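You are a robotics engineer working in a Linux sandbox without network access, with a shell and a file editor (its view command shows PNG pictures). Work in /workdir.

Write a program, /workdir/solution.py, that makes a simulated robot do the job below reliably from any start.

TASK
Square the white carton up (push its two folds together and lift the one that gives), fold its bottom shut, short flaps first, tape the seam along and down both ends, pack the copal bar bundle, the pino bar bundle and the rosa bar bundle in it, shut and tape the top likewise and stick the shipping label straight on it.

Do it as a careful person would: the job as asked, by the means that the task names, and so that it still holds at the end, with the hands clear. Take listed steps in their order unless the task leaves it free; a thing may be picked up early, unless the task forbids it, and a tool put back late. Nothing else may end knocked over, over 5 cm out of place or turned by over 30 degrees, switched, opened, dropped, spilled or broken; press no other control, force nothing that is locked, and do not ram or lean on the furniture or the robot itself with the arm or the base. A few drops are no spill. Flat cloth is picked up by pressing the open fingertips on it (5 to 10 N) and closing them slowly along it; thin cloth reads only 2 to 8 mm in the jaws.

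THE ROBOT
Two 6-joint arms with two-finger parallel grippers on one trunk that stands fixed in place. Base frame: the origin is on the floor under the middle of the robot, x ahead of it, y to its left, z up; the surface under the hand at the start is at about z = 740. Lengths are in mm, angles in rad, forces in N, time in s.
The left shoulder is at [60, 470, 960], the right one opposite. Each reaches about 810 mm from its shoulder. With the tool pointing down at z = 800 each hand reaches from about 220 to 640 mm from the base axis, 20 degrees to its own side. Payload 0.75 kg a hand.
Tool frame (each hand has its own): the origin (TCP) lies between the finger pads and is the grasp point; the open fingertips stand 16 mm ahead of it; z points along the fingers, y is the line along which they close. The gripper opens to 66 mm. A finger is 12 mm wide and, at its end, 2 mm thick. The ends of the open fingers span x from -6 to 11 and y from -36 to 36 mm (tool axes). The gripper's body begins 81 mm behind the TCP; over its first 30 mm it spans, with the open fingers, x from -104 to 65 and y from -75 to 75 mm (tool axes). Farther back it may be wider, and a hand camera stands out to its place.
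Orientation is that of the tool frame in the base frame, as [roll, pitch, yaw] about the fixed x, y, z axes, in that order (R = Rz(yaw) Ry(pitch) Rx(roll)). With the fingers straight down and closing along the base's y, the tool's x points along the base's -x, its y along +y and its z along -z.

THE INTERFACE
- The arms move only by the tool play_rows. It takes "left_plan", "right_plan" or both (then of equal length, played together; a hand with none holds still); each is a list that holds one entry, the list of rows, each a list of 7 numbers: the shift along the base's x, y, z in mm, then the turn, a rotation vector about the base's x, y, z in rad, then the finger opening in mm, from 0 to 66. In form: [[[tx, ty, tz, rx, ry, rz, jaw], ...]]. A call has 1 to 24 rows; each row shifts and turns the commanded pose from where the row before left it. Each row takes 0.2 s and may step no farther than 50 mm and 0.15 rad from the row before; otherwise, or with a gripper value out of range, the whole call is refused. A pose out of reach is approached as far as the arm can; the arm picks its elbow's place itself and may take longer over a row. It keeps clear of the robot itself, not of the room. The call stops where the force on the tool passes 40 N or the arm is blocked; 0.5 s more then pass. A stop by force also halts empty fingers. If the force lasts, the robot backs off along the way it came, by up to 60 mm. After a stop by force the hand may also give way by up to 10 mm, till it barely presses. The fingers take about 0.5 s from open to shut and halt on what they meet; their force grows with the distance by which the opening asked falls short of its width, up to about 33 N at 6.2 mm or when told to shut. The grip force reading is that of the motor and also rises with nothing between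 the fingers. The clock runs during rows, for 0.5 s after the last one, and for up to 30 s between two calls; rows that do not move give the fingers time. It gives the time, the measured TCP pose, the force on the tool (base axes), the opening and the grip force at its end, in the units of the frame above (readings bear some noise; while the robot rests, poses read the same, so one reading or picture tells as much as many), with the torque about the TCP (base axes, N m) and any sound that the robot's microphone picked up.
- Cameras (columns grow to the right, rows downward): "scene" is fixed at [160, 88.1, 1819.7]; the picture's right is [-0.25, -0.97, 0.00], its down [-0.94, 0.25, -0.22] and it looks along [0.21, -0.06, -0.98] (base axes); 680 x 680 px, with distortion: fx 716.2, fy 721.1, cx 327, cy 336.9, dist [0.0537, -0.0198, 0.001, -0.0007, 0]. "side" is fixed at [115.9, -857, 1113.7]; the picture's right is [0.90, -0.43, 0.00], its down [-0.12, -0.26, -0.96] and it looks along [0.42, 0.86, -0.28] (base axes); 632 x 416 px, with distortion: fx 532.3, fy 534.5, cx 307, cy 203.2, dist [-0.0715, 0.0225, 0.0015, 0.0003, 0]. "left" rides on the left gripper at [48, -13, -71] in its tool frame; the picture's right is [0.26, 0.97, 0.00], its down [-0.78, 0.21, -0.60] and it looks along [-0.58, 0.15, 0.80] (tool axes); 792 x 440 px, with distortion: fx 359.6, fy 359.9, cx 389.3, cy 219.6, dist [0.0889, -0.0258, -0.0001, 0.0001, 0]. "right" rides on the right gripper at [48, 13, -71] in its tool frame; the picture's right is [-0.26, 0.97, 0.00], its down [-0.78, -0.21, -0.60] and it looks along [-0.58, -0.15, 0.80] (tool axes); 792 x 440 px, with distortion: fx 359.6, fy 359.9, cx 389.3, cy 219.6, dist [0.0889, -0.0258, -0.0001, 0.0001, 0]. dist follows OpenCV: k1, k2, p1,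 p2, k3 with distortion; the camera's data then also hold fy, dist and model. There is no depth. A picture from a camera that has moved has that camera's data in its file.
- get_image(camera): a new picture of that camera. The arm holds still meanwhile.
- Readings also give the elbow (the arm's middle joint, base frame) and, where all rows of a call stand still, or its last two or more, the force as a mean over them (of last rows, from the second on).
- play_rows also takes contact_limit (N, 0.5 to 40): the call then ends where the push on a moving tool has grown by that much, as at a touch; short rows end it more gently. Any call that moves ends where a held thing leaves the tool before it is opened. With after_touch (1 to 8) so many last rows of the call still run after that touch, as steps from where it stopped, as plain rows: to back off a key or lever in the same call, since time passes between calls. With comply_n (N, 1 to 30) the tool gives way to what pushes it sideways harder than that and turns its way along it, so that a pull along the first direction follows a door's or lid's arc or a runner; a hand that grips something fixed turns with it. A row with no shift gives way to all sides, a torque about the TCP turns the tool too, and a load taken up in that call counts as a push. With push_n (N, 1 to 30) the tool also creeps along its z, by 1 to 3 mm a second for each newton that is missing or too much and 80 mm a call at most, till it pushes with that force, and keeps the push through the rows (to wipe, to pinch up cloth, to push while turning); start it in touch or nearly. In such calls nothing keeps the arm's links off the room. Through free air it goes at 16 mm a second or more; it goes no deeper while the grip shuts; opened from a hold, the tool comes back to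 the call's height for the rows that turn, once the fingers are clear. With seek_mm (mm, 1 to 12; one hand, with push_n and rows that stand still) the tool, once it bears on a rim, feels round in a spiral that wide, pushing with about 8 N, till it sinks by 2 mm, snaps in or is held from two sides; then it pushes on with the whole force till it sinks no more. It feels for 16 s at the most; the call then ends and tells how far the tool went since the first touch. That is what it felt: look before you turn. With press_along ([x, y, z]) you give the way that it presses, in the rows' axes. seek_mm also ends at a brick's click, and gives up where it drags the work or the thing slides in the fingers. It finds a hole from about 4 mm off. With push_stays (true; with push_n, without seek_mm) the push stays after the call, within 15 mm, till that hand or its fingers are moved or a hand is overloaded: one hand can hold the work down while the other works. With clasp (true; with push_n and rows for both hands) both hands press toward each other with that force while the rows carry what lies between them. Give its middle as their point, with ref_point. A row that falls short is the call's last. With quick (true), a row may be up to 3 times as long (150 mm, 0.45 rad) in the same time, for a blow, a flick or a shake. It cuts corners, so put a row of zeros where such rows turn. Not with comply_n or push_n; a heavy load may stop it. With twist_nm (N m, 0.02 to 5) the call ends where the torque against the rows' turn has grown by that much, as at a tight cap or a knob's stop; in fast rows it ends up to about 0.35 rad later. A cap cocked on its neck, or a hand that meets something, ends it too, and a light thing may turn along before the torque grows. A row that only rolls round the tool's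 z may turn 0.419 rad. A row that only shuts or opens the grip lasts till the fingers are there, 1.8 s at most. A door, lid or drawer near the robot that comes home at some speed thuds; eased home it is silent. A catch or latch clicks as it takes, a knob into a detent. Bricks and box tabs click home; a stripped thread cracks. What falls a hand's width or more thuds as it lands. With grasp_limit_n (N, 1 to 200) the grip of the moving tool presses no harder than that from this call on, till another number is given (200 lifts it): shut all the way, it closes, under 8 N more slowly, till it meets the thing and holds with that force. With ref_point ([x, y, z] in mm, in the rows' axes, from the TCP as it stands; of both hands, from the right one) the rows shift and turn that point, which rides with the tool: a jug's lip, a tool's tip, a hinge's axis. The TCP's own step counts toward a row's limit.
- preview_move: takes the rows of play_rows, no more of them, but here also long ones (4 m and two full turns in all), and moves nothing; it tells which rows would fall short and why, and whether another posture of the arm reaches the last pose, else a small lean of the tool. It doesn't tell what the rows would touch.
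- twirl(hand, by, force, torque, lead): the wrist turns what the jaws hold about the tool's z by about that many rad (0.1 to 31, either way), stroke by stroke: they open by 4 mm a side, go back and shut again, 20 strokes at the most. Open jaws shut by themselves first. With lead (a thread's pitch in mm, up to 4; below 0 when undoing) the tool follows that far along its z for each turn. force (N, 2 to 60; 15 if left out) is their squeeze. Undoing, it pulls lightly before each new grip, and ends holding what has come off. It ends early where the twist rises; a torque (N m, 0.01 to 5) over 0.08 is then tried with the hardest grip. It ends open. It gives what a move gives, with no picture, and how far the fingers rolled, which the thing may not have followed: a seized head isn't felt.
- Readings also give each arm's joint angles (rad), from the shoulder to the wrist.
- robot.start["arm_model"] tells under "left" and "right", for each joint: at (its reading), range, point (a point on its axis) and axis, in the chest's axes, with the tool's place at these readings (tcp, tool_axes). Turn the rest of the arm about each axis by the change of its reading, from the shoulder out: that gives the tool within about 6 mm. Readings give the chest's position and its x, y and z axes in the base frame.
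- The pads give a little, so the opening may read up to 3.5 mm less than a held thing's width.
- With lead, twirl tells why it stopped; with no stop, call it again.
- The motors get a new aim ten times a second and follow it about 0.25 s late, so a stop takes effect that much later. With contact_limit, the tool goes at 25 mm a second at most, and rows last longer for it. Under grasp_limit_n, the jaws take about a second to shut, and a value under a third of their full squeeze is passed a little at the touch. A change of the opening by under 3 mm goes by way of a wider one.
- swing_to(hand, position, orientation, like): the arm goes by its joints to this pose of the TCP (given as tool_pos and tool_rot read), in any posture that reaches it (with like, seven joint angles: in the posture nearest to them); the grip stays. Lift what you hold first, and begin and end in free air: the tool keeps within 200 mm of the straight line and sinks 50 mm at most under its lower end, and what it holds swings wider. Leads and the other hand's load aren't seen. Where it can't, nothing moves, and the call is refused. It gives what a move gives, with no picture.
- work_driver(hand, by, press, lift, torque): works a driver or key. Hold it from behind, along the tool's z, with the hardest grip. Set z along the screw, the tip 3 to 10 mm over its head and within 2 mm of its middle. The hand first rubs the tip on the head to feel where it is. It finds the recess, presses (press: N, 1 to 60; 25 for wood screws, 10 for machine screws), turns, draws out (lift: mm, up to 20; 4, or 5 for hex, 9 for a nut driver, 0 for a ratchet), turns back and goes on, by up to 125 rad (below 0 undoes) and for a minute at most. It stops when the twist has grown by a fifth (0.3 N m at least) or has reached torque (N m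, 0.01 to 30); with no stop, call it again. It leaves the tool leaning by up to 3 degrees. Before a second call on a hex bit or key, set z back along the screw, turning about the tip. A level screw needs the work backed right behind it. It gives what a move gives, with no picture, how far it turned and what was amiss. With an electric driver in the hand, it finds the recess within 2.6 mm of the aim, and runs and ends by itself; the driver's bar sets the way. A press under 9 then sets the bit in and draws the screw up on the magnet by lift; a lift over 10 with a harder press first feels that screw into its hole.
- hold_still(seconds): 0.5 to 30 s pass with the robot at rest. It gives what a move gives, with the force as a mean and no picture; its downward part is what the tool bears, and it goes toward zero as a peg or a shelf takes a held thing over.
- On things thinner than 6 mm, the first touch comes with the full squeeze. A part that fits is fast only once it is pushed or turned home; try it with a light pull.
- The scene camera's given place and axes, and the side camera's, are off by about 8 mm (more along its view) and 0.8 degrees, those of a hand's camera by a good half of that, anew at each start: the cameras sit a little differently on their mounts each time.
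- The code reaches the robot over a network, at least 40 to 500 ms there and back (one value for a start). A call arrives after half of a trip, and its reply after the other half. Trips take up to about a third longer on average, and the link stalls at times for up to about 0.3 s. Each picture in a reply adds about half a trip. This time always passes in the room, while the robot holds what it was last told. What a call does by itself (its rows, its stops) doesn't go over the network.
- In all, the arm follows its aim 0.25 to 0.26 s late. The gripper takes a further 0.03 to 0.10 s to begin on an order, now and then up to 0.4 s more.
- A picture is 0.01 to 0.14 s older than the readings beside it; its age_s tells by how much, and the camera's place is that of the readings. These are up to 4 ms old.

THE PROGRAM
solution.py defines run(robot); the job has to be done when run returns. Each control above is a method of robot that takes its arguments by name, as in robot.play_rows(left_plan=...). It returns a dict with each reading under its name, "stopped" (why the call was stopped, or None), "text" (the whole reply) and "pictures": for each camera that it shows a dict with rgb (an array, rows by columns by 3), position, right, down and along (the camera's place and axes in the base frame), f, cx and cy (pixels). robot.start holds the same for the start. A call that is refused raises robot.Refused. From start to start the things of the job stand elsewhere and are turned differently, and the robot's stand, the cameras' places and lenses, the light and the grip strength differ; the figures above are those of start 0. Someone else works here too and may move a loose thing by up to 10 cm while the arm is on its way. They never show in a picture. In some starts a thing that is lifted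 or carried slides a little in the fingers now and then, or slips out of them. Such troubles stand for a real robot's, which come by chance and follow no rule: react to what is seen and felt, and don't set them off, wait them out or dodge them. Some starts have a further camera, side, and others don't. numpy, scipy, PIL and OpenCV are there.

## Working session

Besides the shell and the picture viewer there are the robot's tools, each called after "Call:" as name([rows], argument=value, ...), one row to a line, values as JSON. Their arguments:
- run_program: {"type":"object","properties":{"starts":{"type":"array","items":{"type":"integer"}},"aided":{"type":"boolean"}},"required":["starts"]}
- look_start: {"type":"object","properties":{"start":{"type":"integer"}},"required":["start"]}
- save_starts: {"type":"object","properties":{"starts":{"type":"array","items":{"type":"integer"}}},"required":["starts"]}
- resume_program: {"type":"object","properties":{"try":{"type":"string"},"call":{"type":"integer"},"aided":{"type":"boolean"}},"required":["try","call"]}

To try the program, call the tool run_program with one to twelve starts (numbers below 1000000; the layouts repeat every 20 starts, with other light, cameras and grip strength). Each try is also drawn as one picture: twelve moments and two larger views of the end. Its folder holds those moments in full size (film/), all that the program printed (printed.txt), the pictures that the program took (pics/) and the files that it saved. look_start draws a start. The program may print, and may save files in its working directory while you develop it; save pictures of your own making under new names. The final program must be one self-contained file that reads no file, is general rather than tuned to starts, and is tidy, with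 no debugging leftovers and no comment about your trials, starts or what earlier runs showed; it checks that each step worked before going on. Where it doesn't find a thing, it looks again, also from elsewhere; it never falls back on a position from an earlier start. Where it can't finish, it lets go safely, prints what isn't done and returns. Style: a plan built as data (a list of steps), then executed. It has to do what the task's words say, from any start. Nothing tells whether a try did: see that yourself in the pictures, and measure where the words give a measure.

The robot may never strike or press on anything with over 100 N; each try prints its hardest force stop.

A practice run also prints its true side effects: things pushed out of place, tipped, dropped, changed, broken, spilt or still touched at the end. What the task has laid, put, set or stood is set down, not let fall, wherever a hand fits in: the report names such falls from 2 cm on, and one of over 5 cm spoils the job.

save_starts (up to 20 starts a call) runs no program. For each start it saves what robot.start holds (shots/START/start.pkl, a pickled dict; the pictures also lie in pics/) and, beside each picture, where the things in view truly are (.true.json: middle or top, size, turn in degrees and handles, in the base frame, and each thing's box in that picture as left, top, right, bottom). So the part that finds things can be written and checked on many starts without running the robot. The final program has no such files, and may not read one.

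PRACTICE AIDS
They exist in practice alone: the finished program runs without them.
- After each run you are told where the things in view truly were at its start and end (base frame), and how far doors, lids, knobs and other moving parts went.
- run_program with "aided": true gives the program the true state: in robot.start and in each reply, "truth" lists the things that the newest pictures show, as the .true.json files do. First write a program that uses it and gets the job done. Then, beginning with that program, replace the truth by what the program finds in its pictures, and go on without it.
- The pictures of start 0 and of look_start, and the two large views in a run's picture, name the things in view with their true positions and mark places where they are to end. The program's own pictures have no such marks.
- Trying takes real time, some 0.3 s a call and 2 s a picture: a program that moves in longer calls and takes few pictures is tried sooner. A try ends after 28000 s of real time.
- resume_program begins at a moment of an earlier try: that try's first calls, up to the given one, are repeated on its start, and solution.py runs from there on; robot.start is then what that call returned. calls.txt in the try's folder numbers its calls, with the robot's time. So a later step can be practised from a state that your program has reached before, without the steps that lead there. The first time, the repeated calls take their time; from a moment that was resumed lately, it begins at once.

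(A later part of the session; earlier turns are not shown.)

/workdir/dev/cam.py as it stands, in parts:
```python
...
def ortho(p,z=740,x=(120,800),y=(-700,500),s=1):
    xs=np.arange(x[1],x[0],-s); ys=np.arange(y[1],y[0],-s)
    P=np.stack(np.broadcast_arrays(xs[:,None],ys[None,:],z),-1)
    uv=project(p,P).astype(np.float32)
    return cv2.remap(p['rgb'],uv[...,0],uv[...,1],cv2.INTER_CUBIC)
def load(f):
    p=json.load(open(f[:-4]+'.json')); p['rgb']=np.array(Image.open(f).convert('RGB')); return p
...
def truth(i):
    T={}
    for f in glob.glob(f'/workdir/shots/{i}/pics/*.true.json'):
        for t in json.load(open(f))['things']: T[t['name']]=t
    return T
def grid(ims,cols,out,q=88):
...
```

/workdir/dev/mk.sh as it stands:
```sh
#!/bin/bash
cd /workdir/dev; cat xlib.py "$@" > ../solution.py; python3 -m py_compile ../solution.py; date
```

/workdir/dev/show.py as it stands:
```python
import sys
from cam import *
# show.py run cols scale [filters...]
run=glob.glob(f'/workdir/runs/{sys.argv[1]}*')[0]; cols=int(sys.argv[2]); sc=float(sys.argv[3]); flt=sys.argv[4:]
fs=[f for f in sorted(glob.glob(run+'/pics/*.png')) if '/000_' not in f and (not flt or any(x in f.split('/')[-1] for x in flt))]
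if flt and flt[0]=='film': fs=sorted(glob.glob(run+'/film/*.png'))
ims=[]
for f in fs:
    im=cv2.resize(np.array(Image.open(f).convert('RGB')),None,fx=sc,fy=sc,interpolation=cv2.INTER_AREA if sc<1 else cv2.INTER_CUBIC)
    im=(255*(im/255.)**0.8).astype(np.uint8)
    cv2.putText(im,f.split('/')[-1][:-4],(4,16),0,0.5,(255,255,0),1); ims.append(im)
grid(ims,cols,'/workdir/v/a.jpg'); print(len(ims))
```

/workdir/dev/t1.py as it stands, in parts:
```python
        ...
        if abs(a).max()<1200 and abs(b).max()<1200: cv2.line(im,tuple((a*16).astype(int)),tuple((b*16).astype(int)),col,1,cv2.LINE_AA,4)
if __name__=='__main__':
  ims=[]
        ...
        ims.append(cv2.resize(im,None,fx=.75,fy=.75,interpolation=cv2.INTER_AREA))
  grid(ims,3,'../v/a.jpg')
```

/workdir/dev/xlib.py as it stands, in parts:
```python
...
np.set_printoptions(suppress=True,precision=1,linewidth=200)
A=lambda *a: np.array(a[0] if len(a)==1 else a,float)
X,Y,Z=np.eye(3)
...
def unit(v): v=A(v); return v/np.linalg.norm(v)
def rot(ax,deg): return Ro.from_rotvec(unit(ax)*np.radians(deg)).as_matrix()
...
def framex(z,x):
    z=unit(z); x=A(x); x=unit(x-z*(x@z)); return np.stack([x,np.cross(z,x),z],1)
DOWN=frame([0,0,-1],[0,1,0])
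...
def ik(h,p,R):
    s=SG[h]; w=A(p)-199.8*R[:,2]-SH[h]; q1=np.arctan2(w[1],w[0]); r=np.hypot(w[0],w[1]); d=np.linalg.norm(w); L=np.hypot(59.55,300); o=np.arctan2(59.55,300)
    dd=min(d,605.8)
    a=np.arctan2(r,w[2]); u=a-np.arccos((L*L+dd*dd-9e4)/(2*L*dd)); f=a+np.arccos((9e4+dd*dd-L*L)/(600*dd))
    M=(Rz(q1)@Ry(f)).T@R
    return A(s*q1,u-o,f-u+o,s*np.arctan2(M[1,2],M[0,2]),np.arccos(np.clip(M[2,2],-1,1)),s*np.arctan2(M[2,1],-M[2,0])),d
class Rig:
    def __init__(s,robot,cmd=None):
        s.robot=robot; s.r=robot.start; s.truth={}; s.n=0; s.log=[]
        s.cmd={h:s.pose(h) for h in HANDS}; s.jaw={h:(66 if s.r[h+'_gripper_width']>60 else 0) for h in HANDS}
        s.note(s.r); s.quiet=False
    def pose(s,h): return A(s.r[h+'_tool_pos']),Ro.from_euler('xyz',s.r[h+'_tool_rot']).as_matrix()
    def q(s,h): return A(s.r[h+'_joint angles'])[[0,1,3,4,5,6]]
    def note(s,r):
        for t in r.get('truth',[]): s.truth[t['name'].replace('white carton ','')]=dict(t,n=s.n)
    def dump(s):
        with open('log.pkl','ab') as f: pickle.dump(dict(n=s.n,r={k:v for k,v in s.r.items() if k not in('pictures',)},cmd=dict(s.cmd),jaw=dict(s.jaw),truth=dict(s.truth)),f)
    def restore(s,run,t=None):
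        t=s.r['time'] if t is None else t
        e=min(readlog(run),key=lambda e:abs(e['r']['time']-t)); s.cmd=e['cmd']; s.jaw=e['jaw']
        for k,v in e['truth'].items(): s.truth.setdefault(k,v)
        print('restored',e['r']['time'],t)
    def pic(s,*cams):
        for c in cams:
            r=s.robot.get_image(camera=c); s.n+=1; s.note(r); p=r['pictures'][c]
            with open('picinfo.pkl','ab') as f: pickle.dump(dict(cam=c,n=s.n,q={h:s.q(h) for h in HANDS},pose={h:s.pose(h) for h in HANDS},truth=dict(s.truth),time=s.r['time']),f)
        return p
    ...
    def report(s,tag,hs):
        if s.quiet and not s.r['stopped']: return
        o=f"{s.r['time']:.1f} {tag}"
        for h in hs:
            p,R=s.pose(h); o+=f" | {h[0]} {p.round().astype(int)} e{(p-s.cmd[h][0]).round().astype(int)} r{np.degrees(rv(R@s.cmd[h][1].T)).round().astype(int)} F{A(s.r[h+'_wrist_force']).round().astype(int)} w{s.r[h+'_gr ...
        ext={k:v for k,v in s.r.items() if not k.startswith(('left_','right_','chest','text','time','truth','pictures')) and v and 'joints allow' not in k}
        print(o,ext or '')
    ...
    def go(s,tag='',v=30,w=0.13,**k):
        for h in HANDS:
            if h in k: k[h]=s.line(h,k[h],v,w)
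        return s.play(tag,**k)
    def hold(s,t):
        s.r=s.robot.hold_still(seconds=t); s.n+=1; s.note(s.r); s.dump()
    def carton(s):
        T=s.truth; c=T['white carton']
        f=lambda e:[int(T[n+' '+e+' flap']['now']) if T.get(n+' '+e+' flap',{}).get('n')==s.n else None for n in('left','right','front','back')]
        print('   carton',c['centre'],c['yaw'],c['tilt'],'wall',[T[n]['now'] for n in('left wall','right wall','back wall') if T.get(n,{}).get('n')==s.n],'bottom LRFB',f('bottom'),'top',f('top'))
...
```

View /workdir/v/a.jpg

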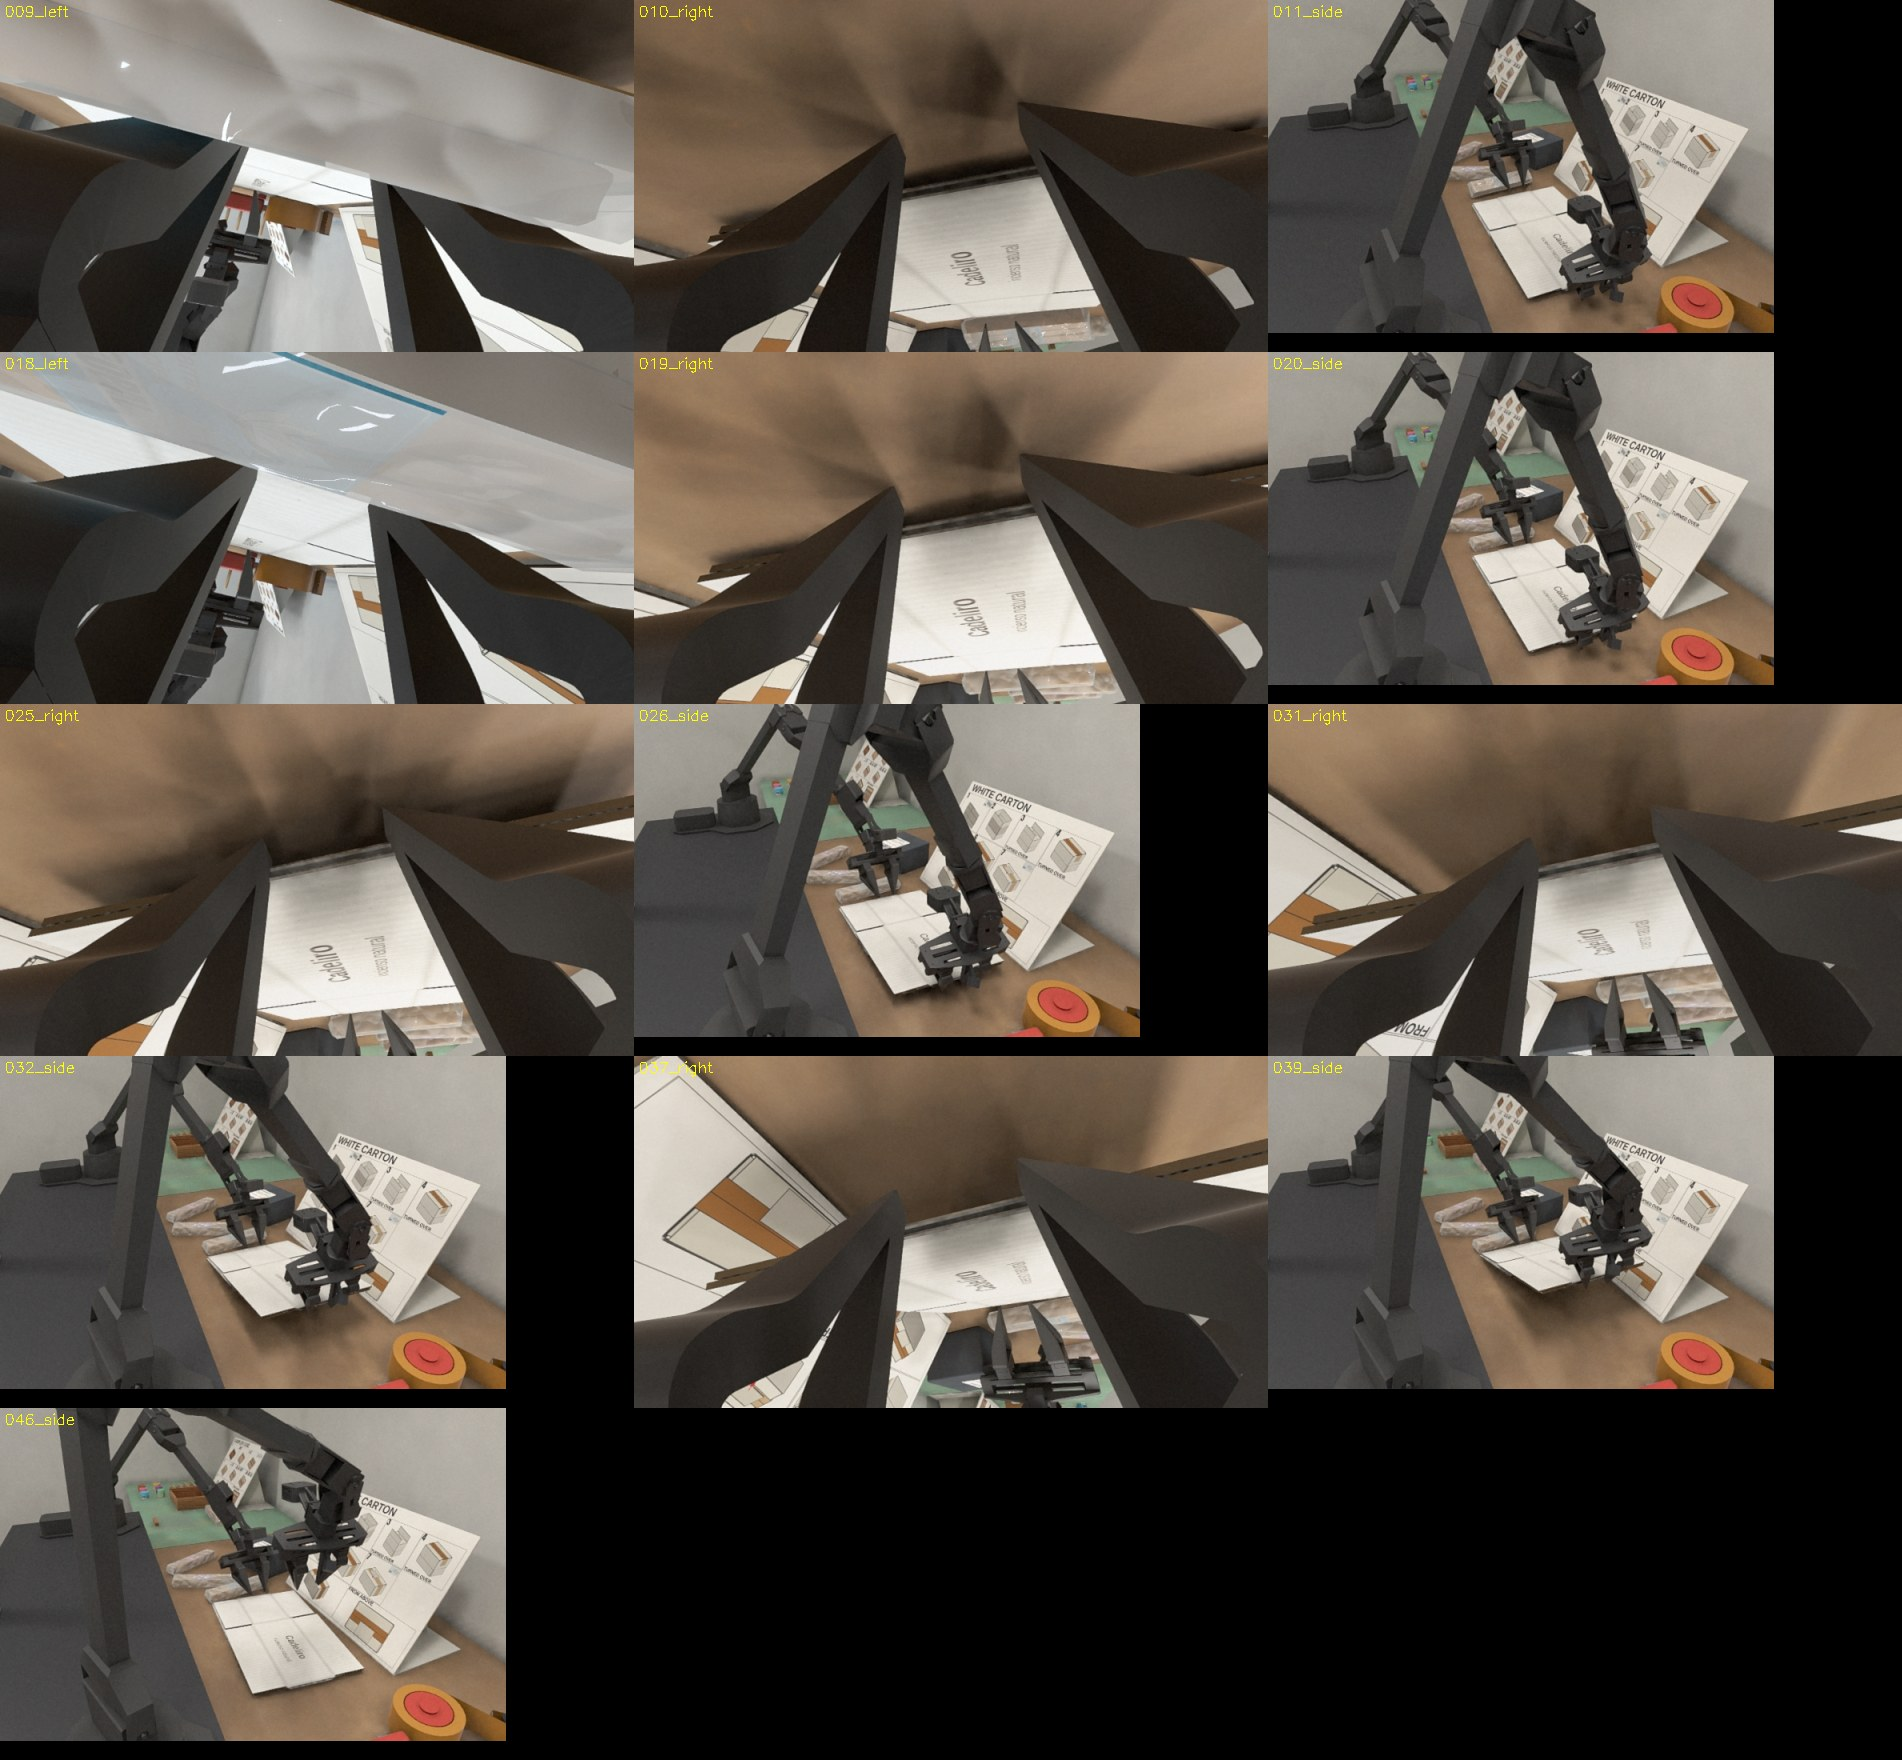

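```bash
cd /workdir/dev; cat > t2.py <<'E'
from cam import *
def gridlines(o,x,y,s,step=20):
    for xx in range(int(np.ceil(x[0]/step))*step,x[1],step):
        r=int((x[1]-xx)/s); o[min(r,len(o)-1),::4]=(0,255,255); cv2.putText(o,str(xx),(0,r),0,0.35,(255,255,0))
    for yy in range(int(np.ceil(y[0]/step))*step,y[1],step):
        c=int((y[1]-yy)/s); o[::4,min(c,o.shape[1]-1)]=(0,255,255); cv2.putText(o,str(yy),(c-12,10),0,0.35,(255,255,0))
    return o
if __name__=='__main__':
  ims=[]
  x=(260,620);y=(-520,-330)
  for f,z in [('011_right',785),('013_right',794),('015_right',794),('038_scene',790)]:
    p=load(f'../runs/002_start0/pics/{f}.png'); ims.append(gridlines(ortho(p,z,x,y,0.4),x,y,0.4))
  grid(ims,4,'../v/a.jpg')
E
python3 t2.py
```

```text
(no output)
```

View /workdir/v/a.jpg

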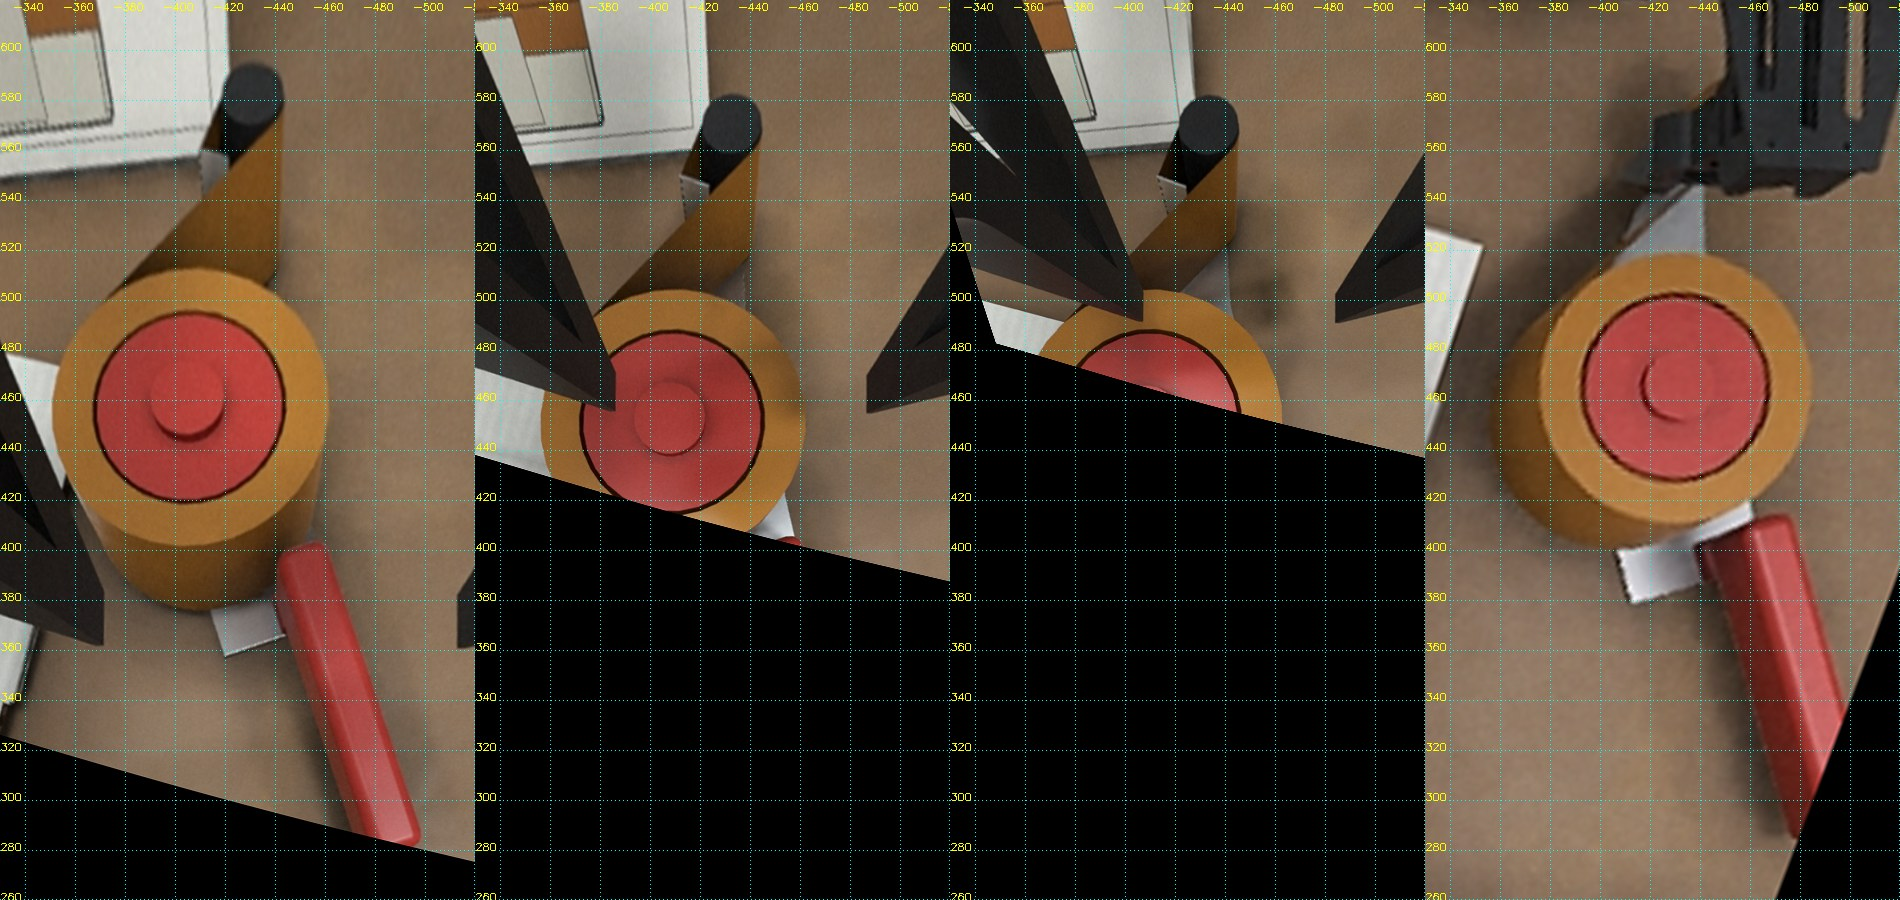

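```bash
cd /workdir/dev; python3 - <<'E'
s=open('xlib.py').read()
s=s.replace("A=lambda","import builtins\ndef print(*a):\n    if os.getcwd().startswith('/workdir/runs'):\n        with open('out.txt','a') as f: builtins.print(*a,file=f)\n    else: builtins.print(*a)\nA=lambda",1)
s=s.replace("and 'joints allow' not in k}","and 'joints allow' not in k and not k.startswith(('stopped in','stops so'))}")
s=s.replace("    def hold(s,t):","""    def swing(s,h,p,R,like=None,tag='swing'):
        k={} if like is None else {'like':[float(x) for x in (like[0],like[1],0,*like[2:])]}
        s.r=s.robot.swing_to(hand=h,position=[float(x) for x in p],orientation=[float(x) for x in Ro.from_matrix(R).as_euler('xyz')],**k); s.n+=1; s.note(s.r); s.cmd[h]=(A(p),R); s.report(tag,[h]); s.dump()
    def thing(s,n):
        t=s.truth.get(n)
        if t: print('   ',n,{k:t[k] for k in ('centre','yaw','tilt','foot_top_z','handles') if k in t},'' if t['n']==s.n else 'OLD')
    def hold(s,t):""")
s=s.replace("class Rig:","""def flip(q): q=A(q).copy(); q[3]-=np.pi*np.sign(q[3]); q[4]*=-1; q[5]-=np.pi*np.sign(q[5]); return q
class Rig:""")
open('xlib.py','w').write(s)
E
cat > e2.py <<'E'
def run(robot):
    g=Rig(robot); G='red tape gun'
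    g.go('look',right=[([300,-440,900],DOWN)],left=[([330,260,1050],DOWN)]); g.pic('right')
    t=g.truth[G]; Rg=rot(Z,t['yaw']); H=A(t['handles'][0]); g.thing(G)
    R=Rg@DOWN; p=H+Rg@A(42,0,0); p[2]=756
    g.go('over',right=[(p+Z*70,R,50),2]); g.go('dn',right=[(p,R,50),3],v=15); g.pic('right')
    g.go('shut',right=[(None,None,0),3]); g.thing(G); g.pic('right')
    pm,Rm=g.pose('right'); t=g.truth[G]; Rg=rot(Z,t['yaw']); H=A(t['handles'][0])
    Rrel=Rm.T@Rg; roller=Rm.T@(H+Rg@A(231,-21.5,0)-pm); print(roller)
    g.go('lift',right=[(p+Z*40,R,0),3],v=8); g.thing(G)
    g.go('lift',right=[(p+Z*200,R,0),3],v=15); g.thing(G); g.pic('right','side')
    g.hold(2); g.thing(G); print(g.r['text'])
    c=g.truth['white carton']; a=np.radians(c['yaw']); u=A(np.cos(a),np.sin(a),0); o=A(c['centre']); o[2]=751
    def at(x,z,lean):
        gx=-Z*np.cos(np.radians(lean))+u*np.sin(np.radians(lean)); gz=np.cross(-Z,u); Rg=framex(gz,gx); R=Rg@Rrel.T
        return (o+u*x+Z*(z+12)-R@roller,R)
    P=at(200,90,0); q=ik('right',*P)[0]; print(q)
    g.swing('right',*P); g.thing(G); print(g.q('right'))
    g.go('hang',right=[at(200,40,0),3],left=[([400,40,850],framex([0,-0.5,-1],-Z))]); g.thing(G); g.pic('right','side','left')
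E
./mk.sh e2.py
```

```text
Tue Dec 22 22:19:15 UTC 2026
```

Call:
run_program(starts=[4], aided=true)

```text
start 4: the program ran to its end; ended at 29 s after 17 calls; force stops 0; side effects: order gun is still touched; picture: runs/004_start4/film.png
truly, at the start (base frame, mm): white carton middle [377.0, -93.0, 742.0], turned -88.0 degrees; copal bar bundle middle [352.0, 61.0, 753.0], turned -81.0 degrees; white carton inside top [335.0, -95.0, 808.0], turned -88.0 degrees; pino bar bundle middle [299.0, 151.0, 753.0], turned -110.0 degrees; rosa bar bundle middle [296.0, 290.0, 753.0], turned 119.0 degrees; shipping label middle [471.0, 183.0, 815.0], turned -72.0 degrees; label feeder middle [507.0, 195.0, 777.0], turned -72.0 degrees; white carton left bottom flap middle [298.0, -56.0, 748.0], turned to 0.0 degrees (shut 90.0, open 0.0); white carton front bottom flap middle [296.0, -96.0, 742.0], turned to 0.0 degrees (shut 90.0, open 0.0); white carton left wall middle [376.0, -53.0, 748.0], turned to 2.0 degrees (shut 90.0, open 0.0); white carton left top flap middle [453.0, -50.0, 748.0], turned to 0.0 degrees (shut 90.0, open 0.0); white carton back bottom flap middle [302.0, -226.0, 750.0], turned to 0.0 degrees (shut 90.0, open 0.0); white carton front top flap middle [459.0, -90.0, 742.0], turned to 0.0 degrees (shut 90.0, open 0.0); white carton back wall middle [383.0, -223.0, 750.0], turned to 178.0 degrees (shut 90.0, open 0.0); white carton right bottom flap middle [307.0, -266.0, 744.0], turned to -0.0 degrees (shut 90.0, open 0.0); white carton right wall middle [384.0, -263.0, 744.0], turned to 2.0 degrees (shut 90.0, open 0.0)
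truly, at the end (base frame, mm): white carton middle [377.0, -93.0, 742.0], turned -88.0 degrees; copal bar bundle middle [352.0, 61.0, 753.0], turned -81.0 degrees; white carton inside top [335.0, -95.0, 808.0], turned -88.0 degrees; pino bar bundle middle [299.0, 151.0, 753.0], turned -110.0 degrees; rosa bar bundle middle [296.0, 290.0, 753.0], turned 119.0 degrees; shipping label middle [471.0, 183.0, 815.0], turned -72.0 degrees; red tape gun middle [410.0, -331.0, 931.0], turned 0.0 degrees; white carton left wall middle [376.0, -53.0, 748.0], turned to 2.0 degrees (shut 90.0, open 0.0); white carton left top flap middle [453.0, -50.0, 748.0], turned to 0.0 degrees (shut 90.0, open 0.0); white carton left bottom flap middle [298.0, -56.0, 748.0], turned to 0.0 degrees (shut 90.0, open 0.0); white carton front top flap middle [459.0, -90.0, 742.0], turned to 0.0 degrees (shut 90.0, open 0.0); label feeder middle [507.0, 195.0, 777.0], turned -72.0 degrees; white carton front bottom flap middle [296.0, -96.0, 742.0], turned to 0.0 degrees (shut 90.0, open 0.0); white carton right wall middle [384.0, -263.0, 744.0], turned to 2.0 degrees (shut 90.0, open 0.0); white carton back wall middle [383.0, -223.0, 750.0], turned to 178.0 degrees (shut 90.0, open 0.0); white carton right bottom flap middle [307.0, -266.0, 744.0], turned to -0.0 degrees (shut 90.0, open 0.0)
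truly, parts that move: white carton left bottom flap turns from 90 (shut) to 0 (open) degrees: 0 at the start, 0 to 0 on the way, 0 at the end; white carton front bottom flap turns from 90 (shut) to 0 (open) degrees: 0 at the start, 0 to 0 on the way, 0 at the end; white carton left wall turns from 90 (shut) to 0 (open) degrees: 2 at the start, 2 to 2 on the way, 2 at the end; white carton left top flap turns from 90 (shut) to 0 (open) degrees: 0 at the start, 0 to 0 on the way, 0 at the end; white carton back bottom flap turns from 90 (shut) to 0 (open) degrees: 0 at the start, 0 to 0 on the way, 0 at the end; white carton front top flap turns from 90 (shut) to 0 (open) degrees: 0 at the start, 0 to 0 on the way, 0 at the end; white carton back wall turns from 90 (shut) to 0 (open) degrees: 178 at the start, 178 to 178 on the way, 178 at the end; white carton right bottom flap turns from 90 (shut) to 0 (open) degrees: -0 at the start, -0 to -0 on the way, -0 at the end
```

```bash
cd /workdir/dev; cat ../runs/004*/out.txt; python3 show.py 004 3 0.8
```

```text
3.5 look | l [ 333  258 1047] e[ 3 -2 -3] r[0 1 0] F[ 3 -2  1] w66.0 | r [ 299 -440  909] e[-1  0  9] r[1 0 0] F[2 0 0] w66.0 
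    red tape gun {'centre': [466.0, -473.0, 769.0], 'yaw': -3.0, 'tilt': 0, 'foot_top_z': [740.0, 798.0], 'handles': [[371.0, -484.0, 769.0]]} 
6.0 over | r [ 407 -486  834] e[-6  0  8] r[1 0 0] F[-3  0  1] w50.0 
8.4 dn | r [ 412 -487  766] e[-1 -1 10] r[1 0 0] F[0 0 1] w50.0 
10.5 shut | r [ 412 -487  766] e[-1 -1 10] r[1 0 0] F[0 1 8] w21.8 
    red tape gun {'centre': [466.0, -473.0, 769.0], 'yaw': -3.0, 'tilt': 0, 'foot_top_z': [740.0, 798.0], 'handles': [[371.0, -486.0, 769.0]]} 
[-190.   -22.6   -2.4]
13.3 lift | r [ 401 -487  788] e[-12  -1  -8] r[1 2 0] F[ 1  0 -8] w21.7 
    red tape gun {'centre': [455.0, -471.0, 785.0], 'yaw': -1.0, 'tilt': 6, 'foot_top_z': [739.0, 831.0], 'handles': [[362.0, -487.0, 795.0]]} 
16.8 lift | r [ 408 -487  946] e[ -5  -1 -10] r[1 3 0] F[ 1  0 -7] w21.7 
    red tape gun {'centre': [458.0, -471.0, 914.0], 'yaw': -1.0, 'tilt': 34, 'foot_top_z': [803.0, 1025.0], 'handles': [[381.0, -488.0, 967.0]]} 
    red tape gun {'centre': [459.0, -471.0, 915.0], 'yaw': -1.0, 'tilt': 35, 'foot_top_z': [803.0, 1027.0], 'handles': [[382.0, -488.0, 968.0]]} 
time: 20.5
left_tool_pos: [331.8, 258.8, 1047.8]
left_tool_rot: [3.131, -0.009, 3.138]
left_wrist_force: [1.2, -0.7, 0.4]
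left_mean force: [1.57, -1.03, 0.07]
left_ft_torque: [-0.03, 0.0, -0.01]
left_gripper_width: 66.0
left_grip_force: 0.0
left_joint angles: [0.661, -0.042, 0.0, 1.662, -0.002, 1.536, 0.658]
left_elbow: [97.1, 440.8, 1261.9]
right_tool_pos: [408.4, -487.1, 946.6]
right_tool_rot: [3.122, -0.044, 3.093]
right_wrist_force: [0.6, 0.4, -6.4]
right_mean force: [0.92, -0.16, -6.11]
right_ft_torque: [-0.09, 0.23, 0.01]
right_gripper_width: 21.7
right_grip_force: 32.9
right_joint angles: [-0.061, 0.063, 0.0, 1.881, 0.021, 1.243, -0.019]
right_elbow: [137.9, -474.9, 1256.0]
chest position: [-0.1, 0.1, 960.1]
chest axes: [[1.0, 0.0, -0.0001], [0.0, 1.0, 0.0001], [0.0001, -0.0001, 1.0]]
[ 0.9 -0.2  2.6 -2.1  1.1 -0.6]
24.0 swing | r [ 390 -316 1029] e[  2  -1 -14] r[-1  2 -1] F[ 3  2 -6] w21.7 
    red tape gun {'centre': [411.0, -330.0, 972.0], 'yaw': -2.0, 'tilt': 120, 'foot_top_z': [822.0, 1121.0], 'handles': [[363.0, -311.0, 1051.0]]} 
[ 0.9 -0.2  2.6 -2.1  1.1 -0.6]
27.4 hang | l [397  46 850] e[-3  6  0] r[0 1 0] F[-3  2  0] w66.0 | r [ 388 -317  988] e[ 0 -1 -5] r[0 1 0] F[ 1  0 -2] w21.7 
    red tape gun {'centre': [409.0, -332.0, 930.0], 'yaw': -1.0, 'tilt': 121, 'foot_top_z': [781.0, 1078.0], 'handles': [[361.0, -314.0, 1009.0]]} 
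8
```

View /workdir/v/a.jpg

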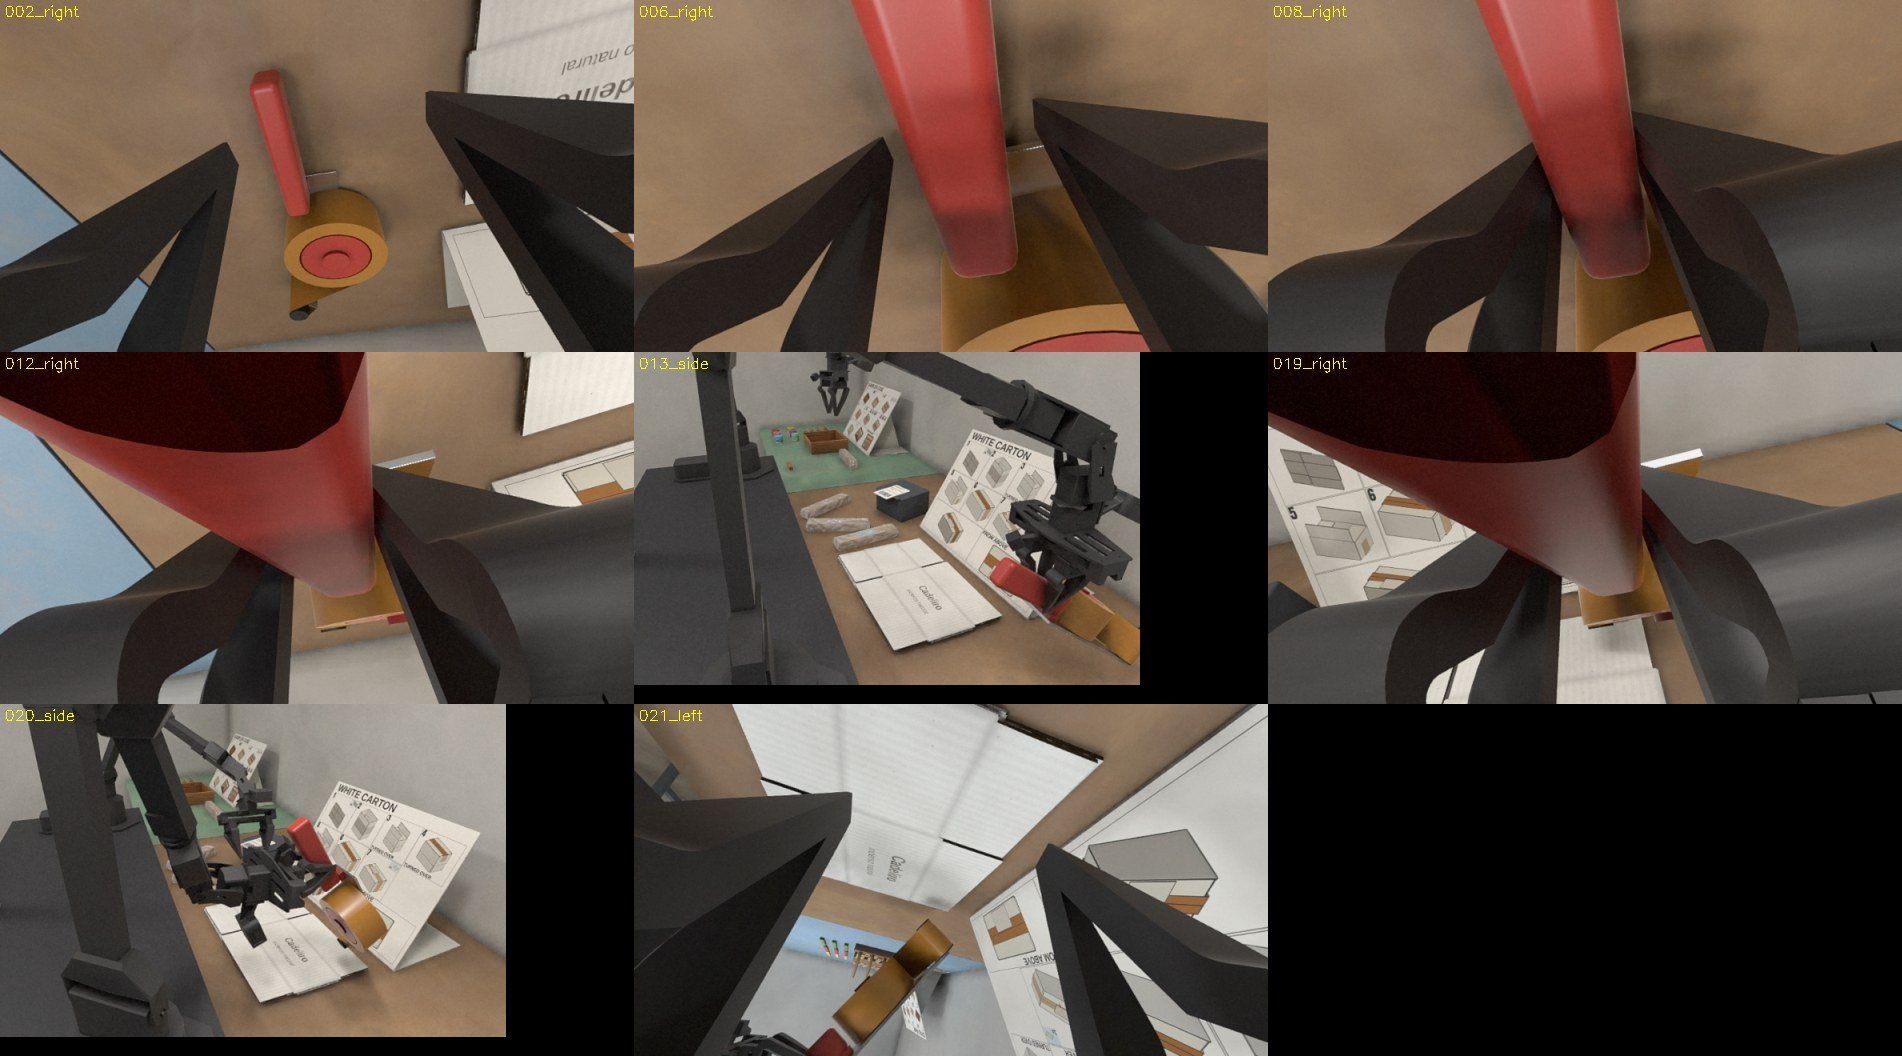

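```bash
cd /workdir/dev; cat > e3.py <<'E'
def run(robot):
    g=Rig(robot); G='red tape gun'; g.restore('004')
    pm,Rm=g.pose('right'); t=g.truth[G]; H=A(t['handles'][0]); al=np.radians(32)
    Rrel=framex([-np.sin(al),0,-np.cos(al)],[-np.cos(al),0,np.sin(al)]); roller=Rm.T@(H-pm)+Rrel@A(231,-21.5,0); print(roller)
    c=g.truth['white carton']; a=np.radians(c['yaw']); u=A(np.cos(a),np.sin(a),0); v=np.cross(Z,u); o=A(c['centre']); o[2]=751
    def at(x,z,lean):
        gx=-Z*np.cos(np.radians(lean))+u*np.sin(np.radians(lean)); gz=np.cross(-Z,u); Rg=framex(gz,gx); R=Rg@Rrel.T
        return (o+u*x+Z*(z+12)-R@roller,R)
    RL=framex(unit(u-.35*v)*.7-Z,-Z); pl=o-u*10+v*85-16*RL[:,2]
    g.go('hang',right=[at(200,70,0),at(200,40,0),3],left=[(pl+Z*70,RL,60),(pl+Z*10,RL,60),(pl-Z*14,RL,60,4)]); g.thing(G); g.pic('left')
    for z in (20,10,0,-10):
        g.go(f'dn{z}',right=[at(200,z,0),2],v=5); g.thing(G)
    g.pic('left','side')
    for x in (185,160,130,100):
        g.go(f'x{x}',right=[at(x,-10,0),2],v=6); g.thing(G); g.carton(); print(g.r['right_ft_torque'])
    g.pic('left','side')
    g.go('up',right=[at(90,30,0),2],v=6); g.thing(G); print(g.r['right_ft_torque'])
    g.pic('left','side')
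    g.go('tilt',right=[at(80,30,-40),2],v=10); g.thing(G); print(g.r['right_ft_torque'])
    g.pic('left','side')
E
./mk.sh e3.py; tail -3 ../runs/004*/calls.txt
```

```text
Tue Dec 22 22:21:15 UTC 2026
15 27.6 s get_image
16 28.0 s get_image
17 28.4 s get_image
```

Call:
resume_program(try="004_start4", call=17, aided=true)

```text
start 4: the program ran to its end; ended at 55 s after 20 calls; force stops 0; side effects: order gun is still touched; picture: runs/005_start4/film.png
truly, at the start (base frame, mm): white carton middle [377.0, -93.0, 742.0], turned -88.0 degrees; copal bar bundle middle [352.0, 61.0, 753.0], turned -81.0 degrees; white carton inside top [335.0, -95.0, 808.0], turned -88.0 degrees; pino bar bundle middle [299.0, 151.0, 753.0], turned -110.0 degrees; rosa bar bundle middle [296.0, 290.0, 753.0], turned 119.0 degrees; shipping label middle [471.0, 183.0, 815.0], turned -72.0 degrees; label feeder middle [507.0, 195.0, 777.0], turned -72.0 degrees; white carton left bottom flap middle [298.0, -56.0, 748.0], turned to 0.0 degrees (shut 90.0, open 0.0); white carton front bottom flap middle [296.0, -96.0, 742.0], turned to 0.0 degrees (shut 90.0, open 0.0); white carton left wall middle [376.0, -53.0, 748.0], turned to 2.0 degrees (shut 90.0, open 0.0); white carton left top flap middle [453.0, -50.0, 748.0], turned to 0.0 degrees (shut 90.0, open 0.0); white carton back bottom flap middle [302.0, -226.0, 750.0], turned to 0.0 degrees (shut 90.0, open 0.0); white carton front top flap middle [459.0, -90.0, 742.0], turned to 0.0 degrees (shut 90.0, open 0.0); white carton back wall middle [383.0, -223.0, 750.0], turned to 178.0 degrees (shut 90.0, open 0.0); white carton right bottom flap middle [307.0, -266.0, 744.0], turned to -0.0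 degrees (shut 90.0, open 0.0); white carton right wall middle [384.0, -263.0, 744.0], turned to 2.0 degrees (shut 90.0, open 0.0)
truly, at the end (base frame, mm): white carton middle [377.0, -93.0, 742.0], turned -88.0 degrees; copal bar bundle middle [352.0, 61.0, 753.0], turned -81.0 degrees; white carton inside top [335.0, -95.0, 808.0], turned -88.0 degrees; pino bar bundle middle [299.0, 151.0, 753.0], turned -110.0 degrees; rosa bar bundle middle [296.0, 290.0, 753.0], turned 119.0 degrees; shipping label middle [471.0, 183.0, 815.0], turned -72.0 degrees; white carton left top flap middle [453.0, -50.0, 748.0], turned to 0.0 degrees (shut 90.0, open 0.0); red tape gun middle [381.0, -297.0, 885.0], turned 92.0 degrees; white carton front top flap middle [459.0, -90.0, 742.0], turned to 0.0 degrees (shut 90.0, open 0.0); white carton left wall middle [376.0, -53.0, 748.0], turned to 2.0 degrees (shut 90.0, open 0.0); leaflet middle [627.0, -122.0, 873.0], turned -86.0 degrees; white carton left bottom flap middle [298.0, -56.0, 748.0], turned to 0.0 degrees (shut 90.0, open 0.0); white carton back top flap middle [464.0, -219.0, 750.0], turned to 0.0 degrees (shut 90.0, open 0.0); white carton front bottom flap middle [296.0, -96.0, 742.0], turned to 0.0 degrees (shut 90.0, open 0.0); white carton back wall middle [383.0, -223.0, 750.0], turned to 178.0 degrees (shut 90.0, open 0.0); white carton right wall middle [384.0, -263.0, 744.0], turned to 2.0 degrees (shut 90.0, open 0.0)
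truly, parts that move: white carton left bottom flap turns from 90 (shut) to 0 (open) degrees: 0 at the start, 0 to 0 on the way, 0 at the end; white carton front bottom flap turns from 90 (shut) to 0 (open) degrees: 0 at the start, 0 to 0 on the way, 0 at the end; white carton left wall turns from 90 (shut) to 0 (open) degrees: 2 at the start, 2 to 2 on the way, 2 at the end; white carton left top flap turns from 90 (shut) to 0 (open) degrees: 0 at the start, 0 to 0 on the way, 0 at the end; white carton back bottom flap turns from 90 (shut) to 0 (open) degrees: 0 at the start, 0 to 0 on the way, 0 at the end; white carton front top flap turns from 90 (shut) to 0 (open) degrees: 0 at the start, 0 to 0 on the way, 0 at the end; white carton back wall turns from 90 (shut) to 0 (open) degrees: 178 at the start, 178 to 178 on the way, 178 at the end; white carton right bottom flap turns from 90 (shut) to 0 (open) degrees: -0 at the start, -0 to -0 on the way, -0 at the end
```

```bash
cd /workdir/dev; cat ../runs/005*/out.txt; python3 show.py 005 3 0.8
```

```text
restored 27.4 28.4
[-175.4  -24.8   94.5]
30.3 hang | l [455 -57 829] e[-10  14  79] r[1 2 2] F[-4  4  0] w60.0 | r [ 394 -319 1012] e[-3 -1 11] r[-2  2  0] F[-1  1 -6] w21.7 {'left hand out of reach, approached as far as the arm can': 'row 5 (row 5: joint 2 at its end (1 is at the shoulder); short by 12.0 mm and 0.035 rad)'}
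    red tape gun {'centre': [387.0, -331.0, 954.0], 'yaw': -70.0, 'tilt': 91, 'foot_top_z': [798.0, 1110.0], 'handles': [[384.0, -310.0, 1046.0]]} 
32.6 dn20 | r [ 397 -318 1009] e[-1 -1 27] r[0 1 0] F[ 0  1 -2] w21.7 
    red tape gun {'centre': [390.0, -328.0, 949.0], 'yaw': 0.0, 'tilt': 92, 'foot_top_z': [795.0, 1104.0], 'handles': [[385.0, -311.0, 1043.0]]} 
34.2 dn10 | r [ 396 -318  999] e[-1 -1 27] r[0 1 0] F[ 0  0 -3] w21.7 
    red tape gun {'centre': [389.0, -329.0, 938.0], 'yaw': -1.0, 'tilt': 92, 'foot_top_z': [784.0, 1093.0], 'handles': [[385.0, -311.0, 1032.0]]} 
35.8 dn0 | r [ 396 -318  989] e[-1 -1 27] r[0 0 0] F[ 0  1 -2] w21.7 
    red tape gun {'centre': [389.0, -329.0, 928.0], 'yaw': -1.0, 'tilt': 92, 'foot_top_z': [774.0, 1083.0], 'handles': [[384.0, -311.0, 1022.0]]} 
37.3 dn-10 | r [ 397 -318  980] e[-1  0 28] r[0 0 0] F[-1  0 -2] w21.7 
    red tape gun {'centre': [389.0, -329.0, 918.0], 'yaw': -2.0, 'tilt': 92, 'foot_top_z': [764.0, 1073.0], 'handles': [[385.0, -311.0, 1011.0]]} 
39.9 x185 | r [ 392 -306  973] e[-5 -3 22] r[-1  1  0] F[-2 -3 -4] w21.7 
    red tape gun {'centre': [384.0, -317.0, 912.0], 'yaw': -37.0, 'tilt': 91, 'foot_top_z': [757.0, 1067.0], 'handles': [[381.0, -299.0, 1005.0]]} 
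   carton [377.0, -93.0, 742.0] -88.0 0 wall [2.0, 178.0] bottom LRFB [0, None, 0, None] top [0, 0, 0, 0]
[0.12, 0.02, 0.1]
42.0 x160 | r [ 392 -282  973] e[-4 -4 21] r[-1  1  0] F[-3 -2 -4] w21.7 
    red tape gun {'centre': [384.0, -293.0, 911.0], 'yaw': -40.0, 'tilt': 91, 'foot_top_z': [756.0, 1066.0], 'handles': [[381.0, -275.0, 1005.0]]} 
   carton [377.0, -93.0, 742.0] -88.0 0 wall [2.0, 178.0] bottom LRFB [0, None, 0, None] top [0, 0, 0, 0]
[0.12, 0.06, 0.12]
44.2 x130 | r [ 392 -252  973] e[-4 -4 21] r[-1  1  0] F[-1 -3 -4] w21.7 
    red tape gun {'centre': [383.0, -263.0, 911.0], 'yaw': -39.0, 'tilt': 91, 'foot_top_z': [756.0, 1066.0], 'handles': [[380.0, -244.0, 1005.0]]} 
   carton [377.0, -93.0, 742.0] -88.0 0 wall [2.0, 178.0] bottom LRFB [0, None, 0, None] top [0, 0, 0, 0]
[0.15, 0.02, 0.12]
46.3 x100 | r [ 391 -222  972] e[-3 -4 20] r[-1  1  0] F[-2 -2 -4] w21.7 
    red tape gun {'centre': [382.0, -233.0, 911.0], 'yaw': -39.0, 'tilt': 91, 'foot_top_z': [756.0, 1066.0], 'handles': [[379.0, -215.0, 1004.0]]} 
   carton [377.0, -93.0, 742.0] -88.0 0 wall [2.0, 178.0] bottom LRFB [0, None, 0, None] top [0, 0, 0, 0]
[0.14, 0.02, 0.07]
49.6 up | r [ 393 -210  997] e[-1 -3  5] r[-2  2  0] F[ 0  0 -6] w21.7 
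    red tape gun {'centre': [384.0, -223.0, 938.0], 'yaw': -82.0, 'tilt': 90, 'foot_top_z': [782.0, 1094.0], 'handles': [[381.0, -202.0, 1030.0]]} 
[0.13, -0.03, 0.14]
54.2 tilt | r [ 395 -317  951] e[-2  2 21] r[-2  1  0] F[ 1  1 -2] w21.7 
    red tape gun {'centre': [381.0, -297.0, 886.0], 'yaw': 92.0, 'tilt': 90, 'foot_top_z': [725.0, 1046.0], 'handles': [[383.0, -338.0, 971.0]]} 
[-0.16, 0.08, 0.01]
10
```

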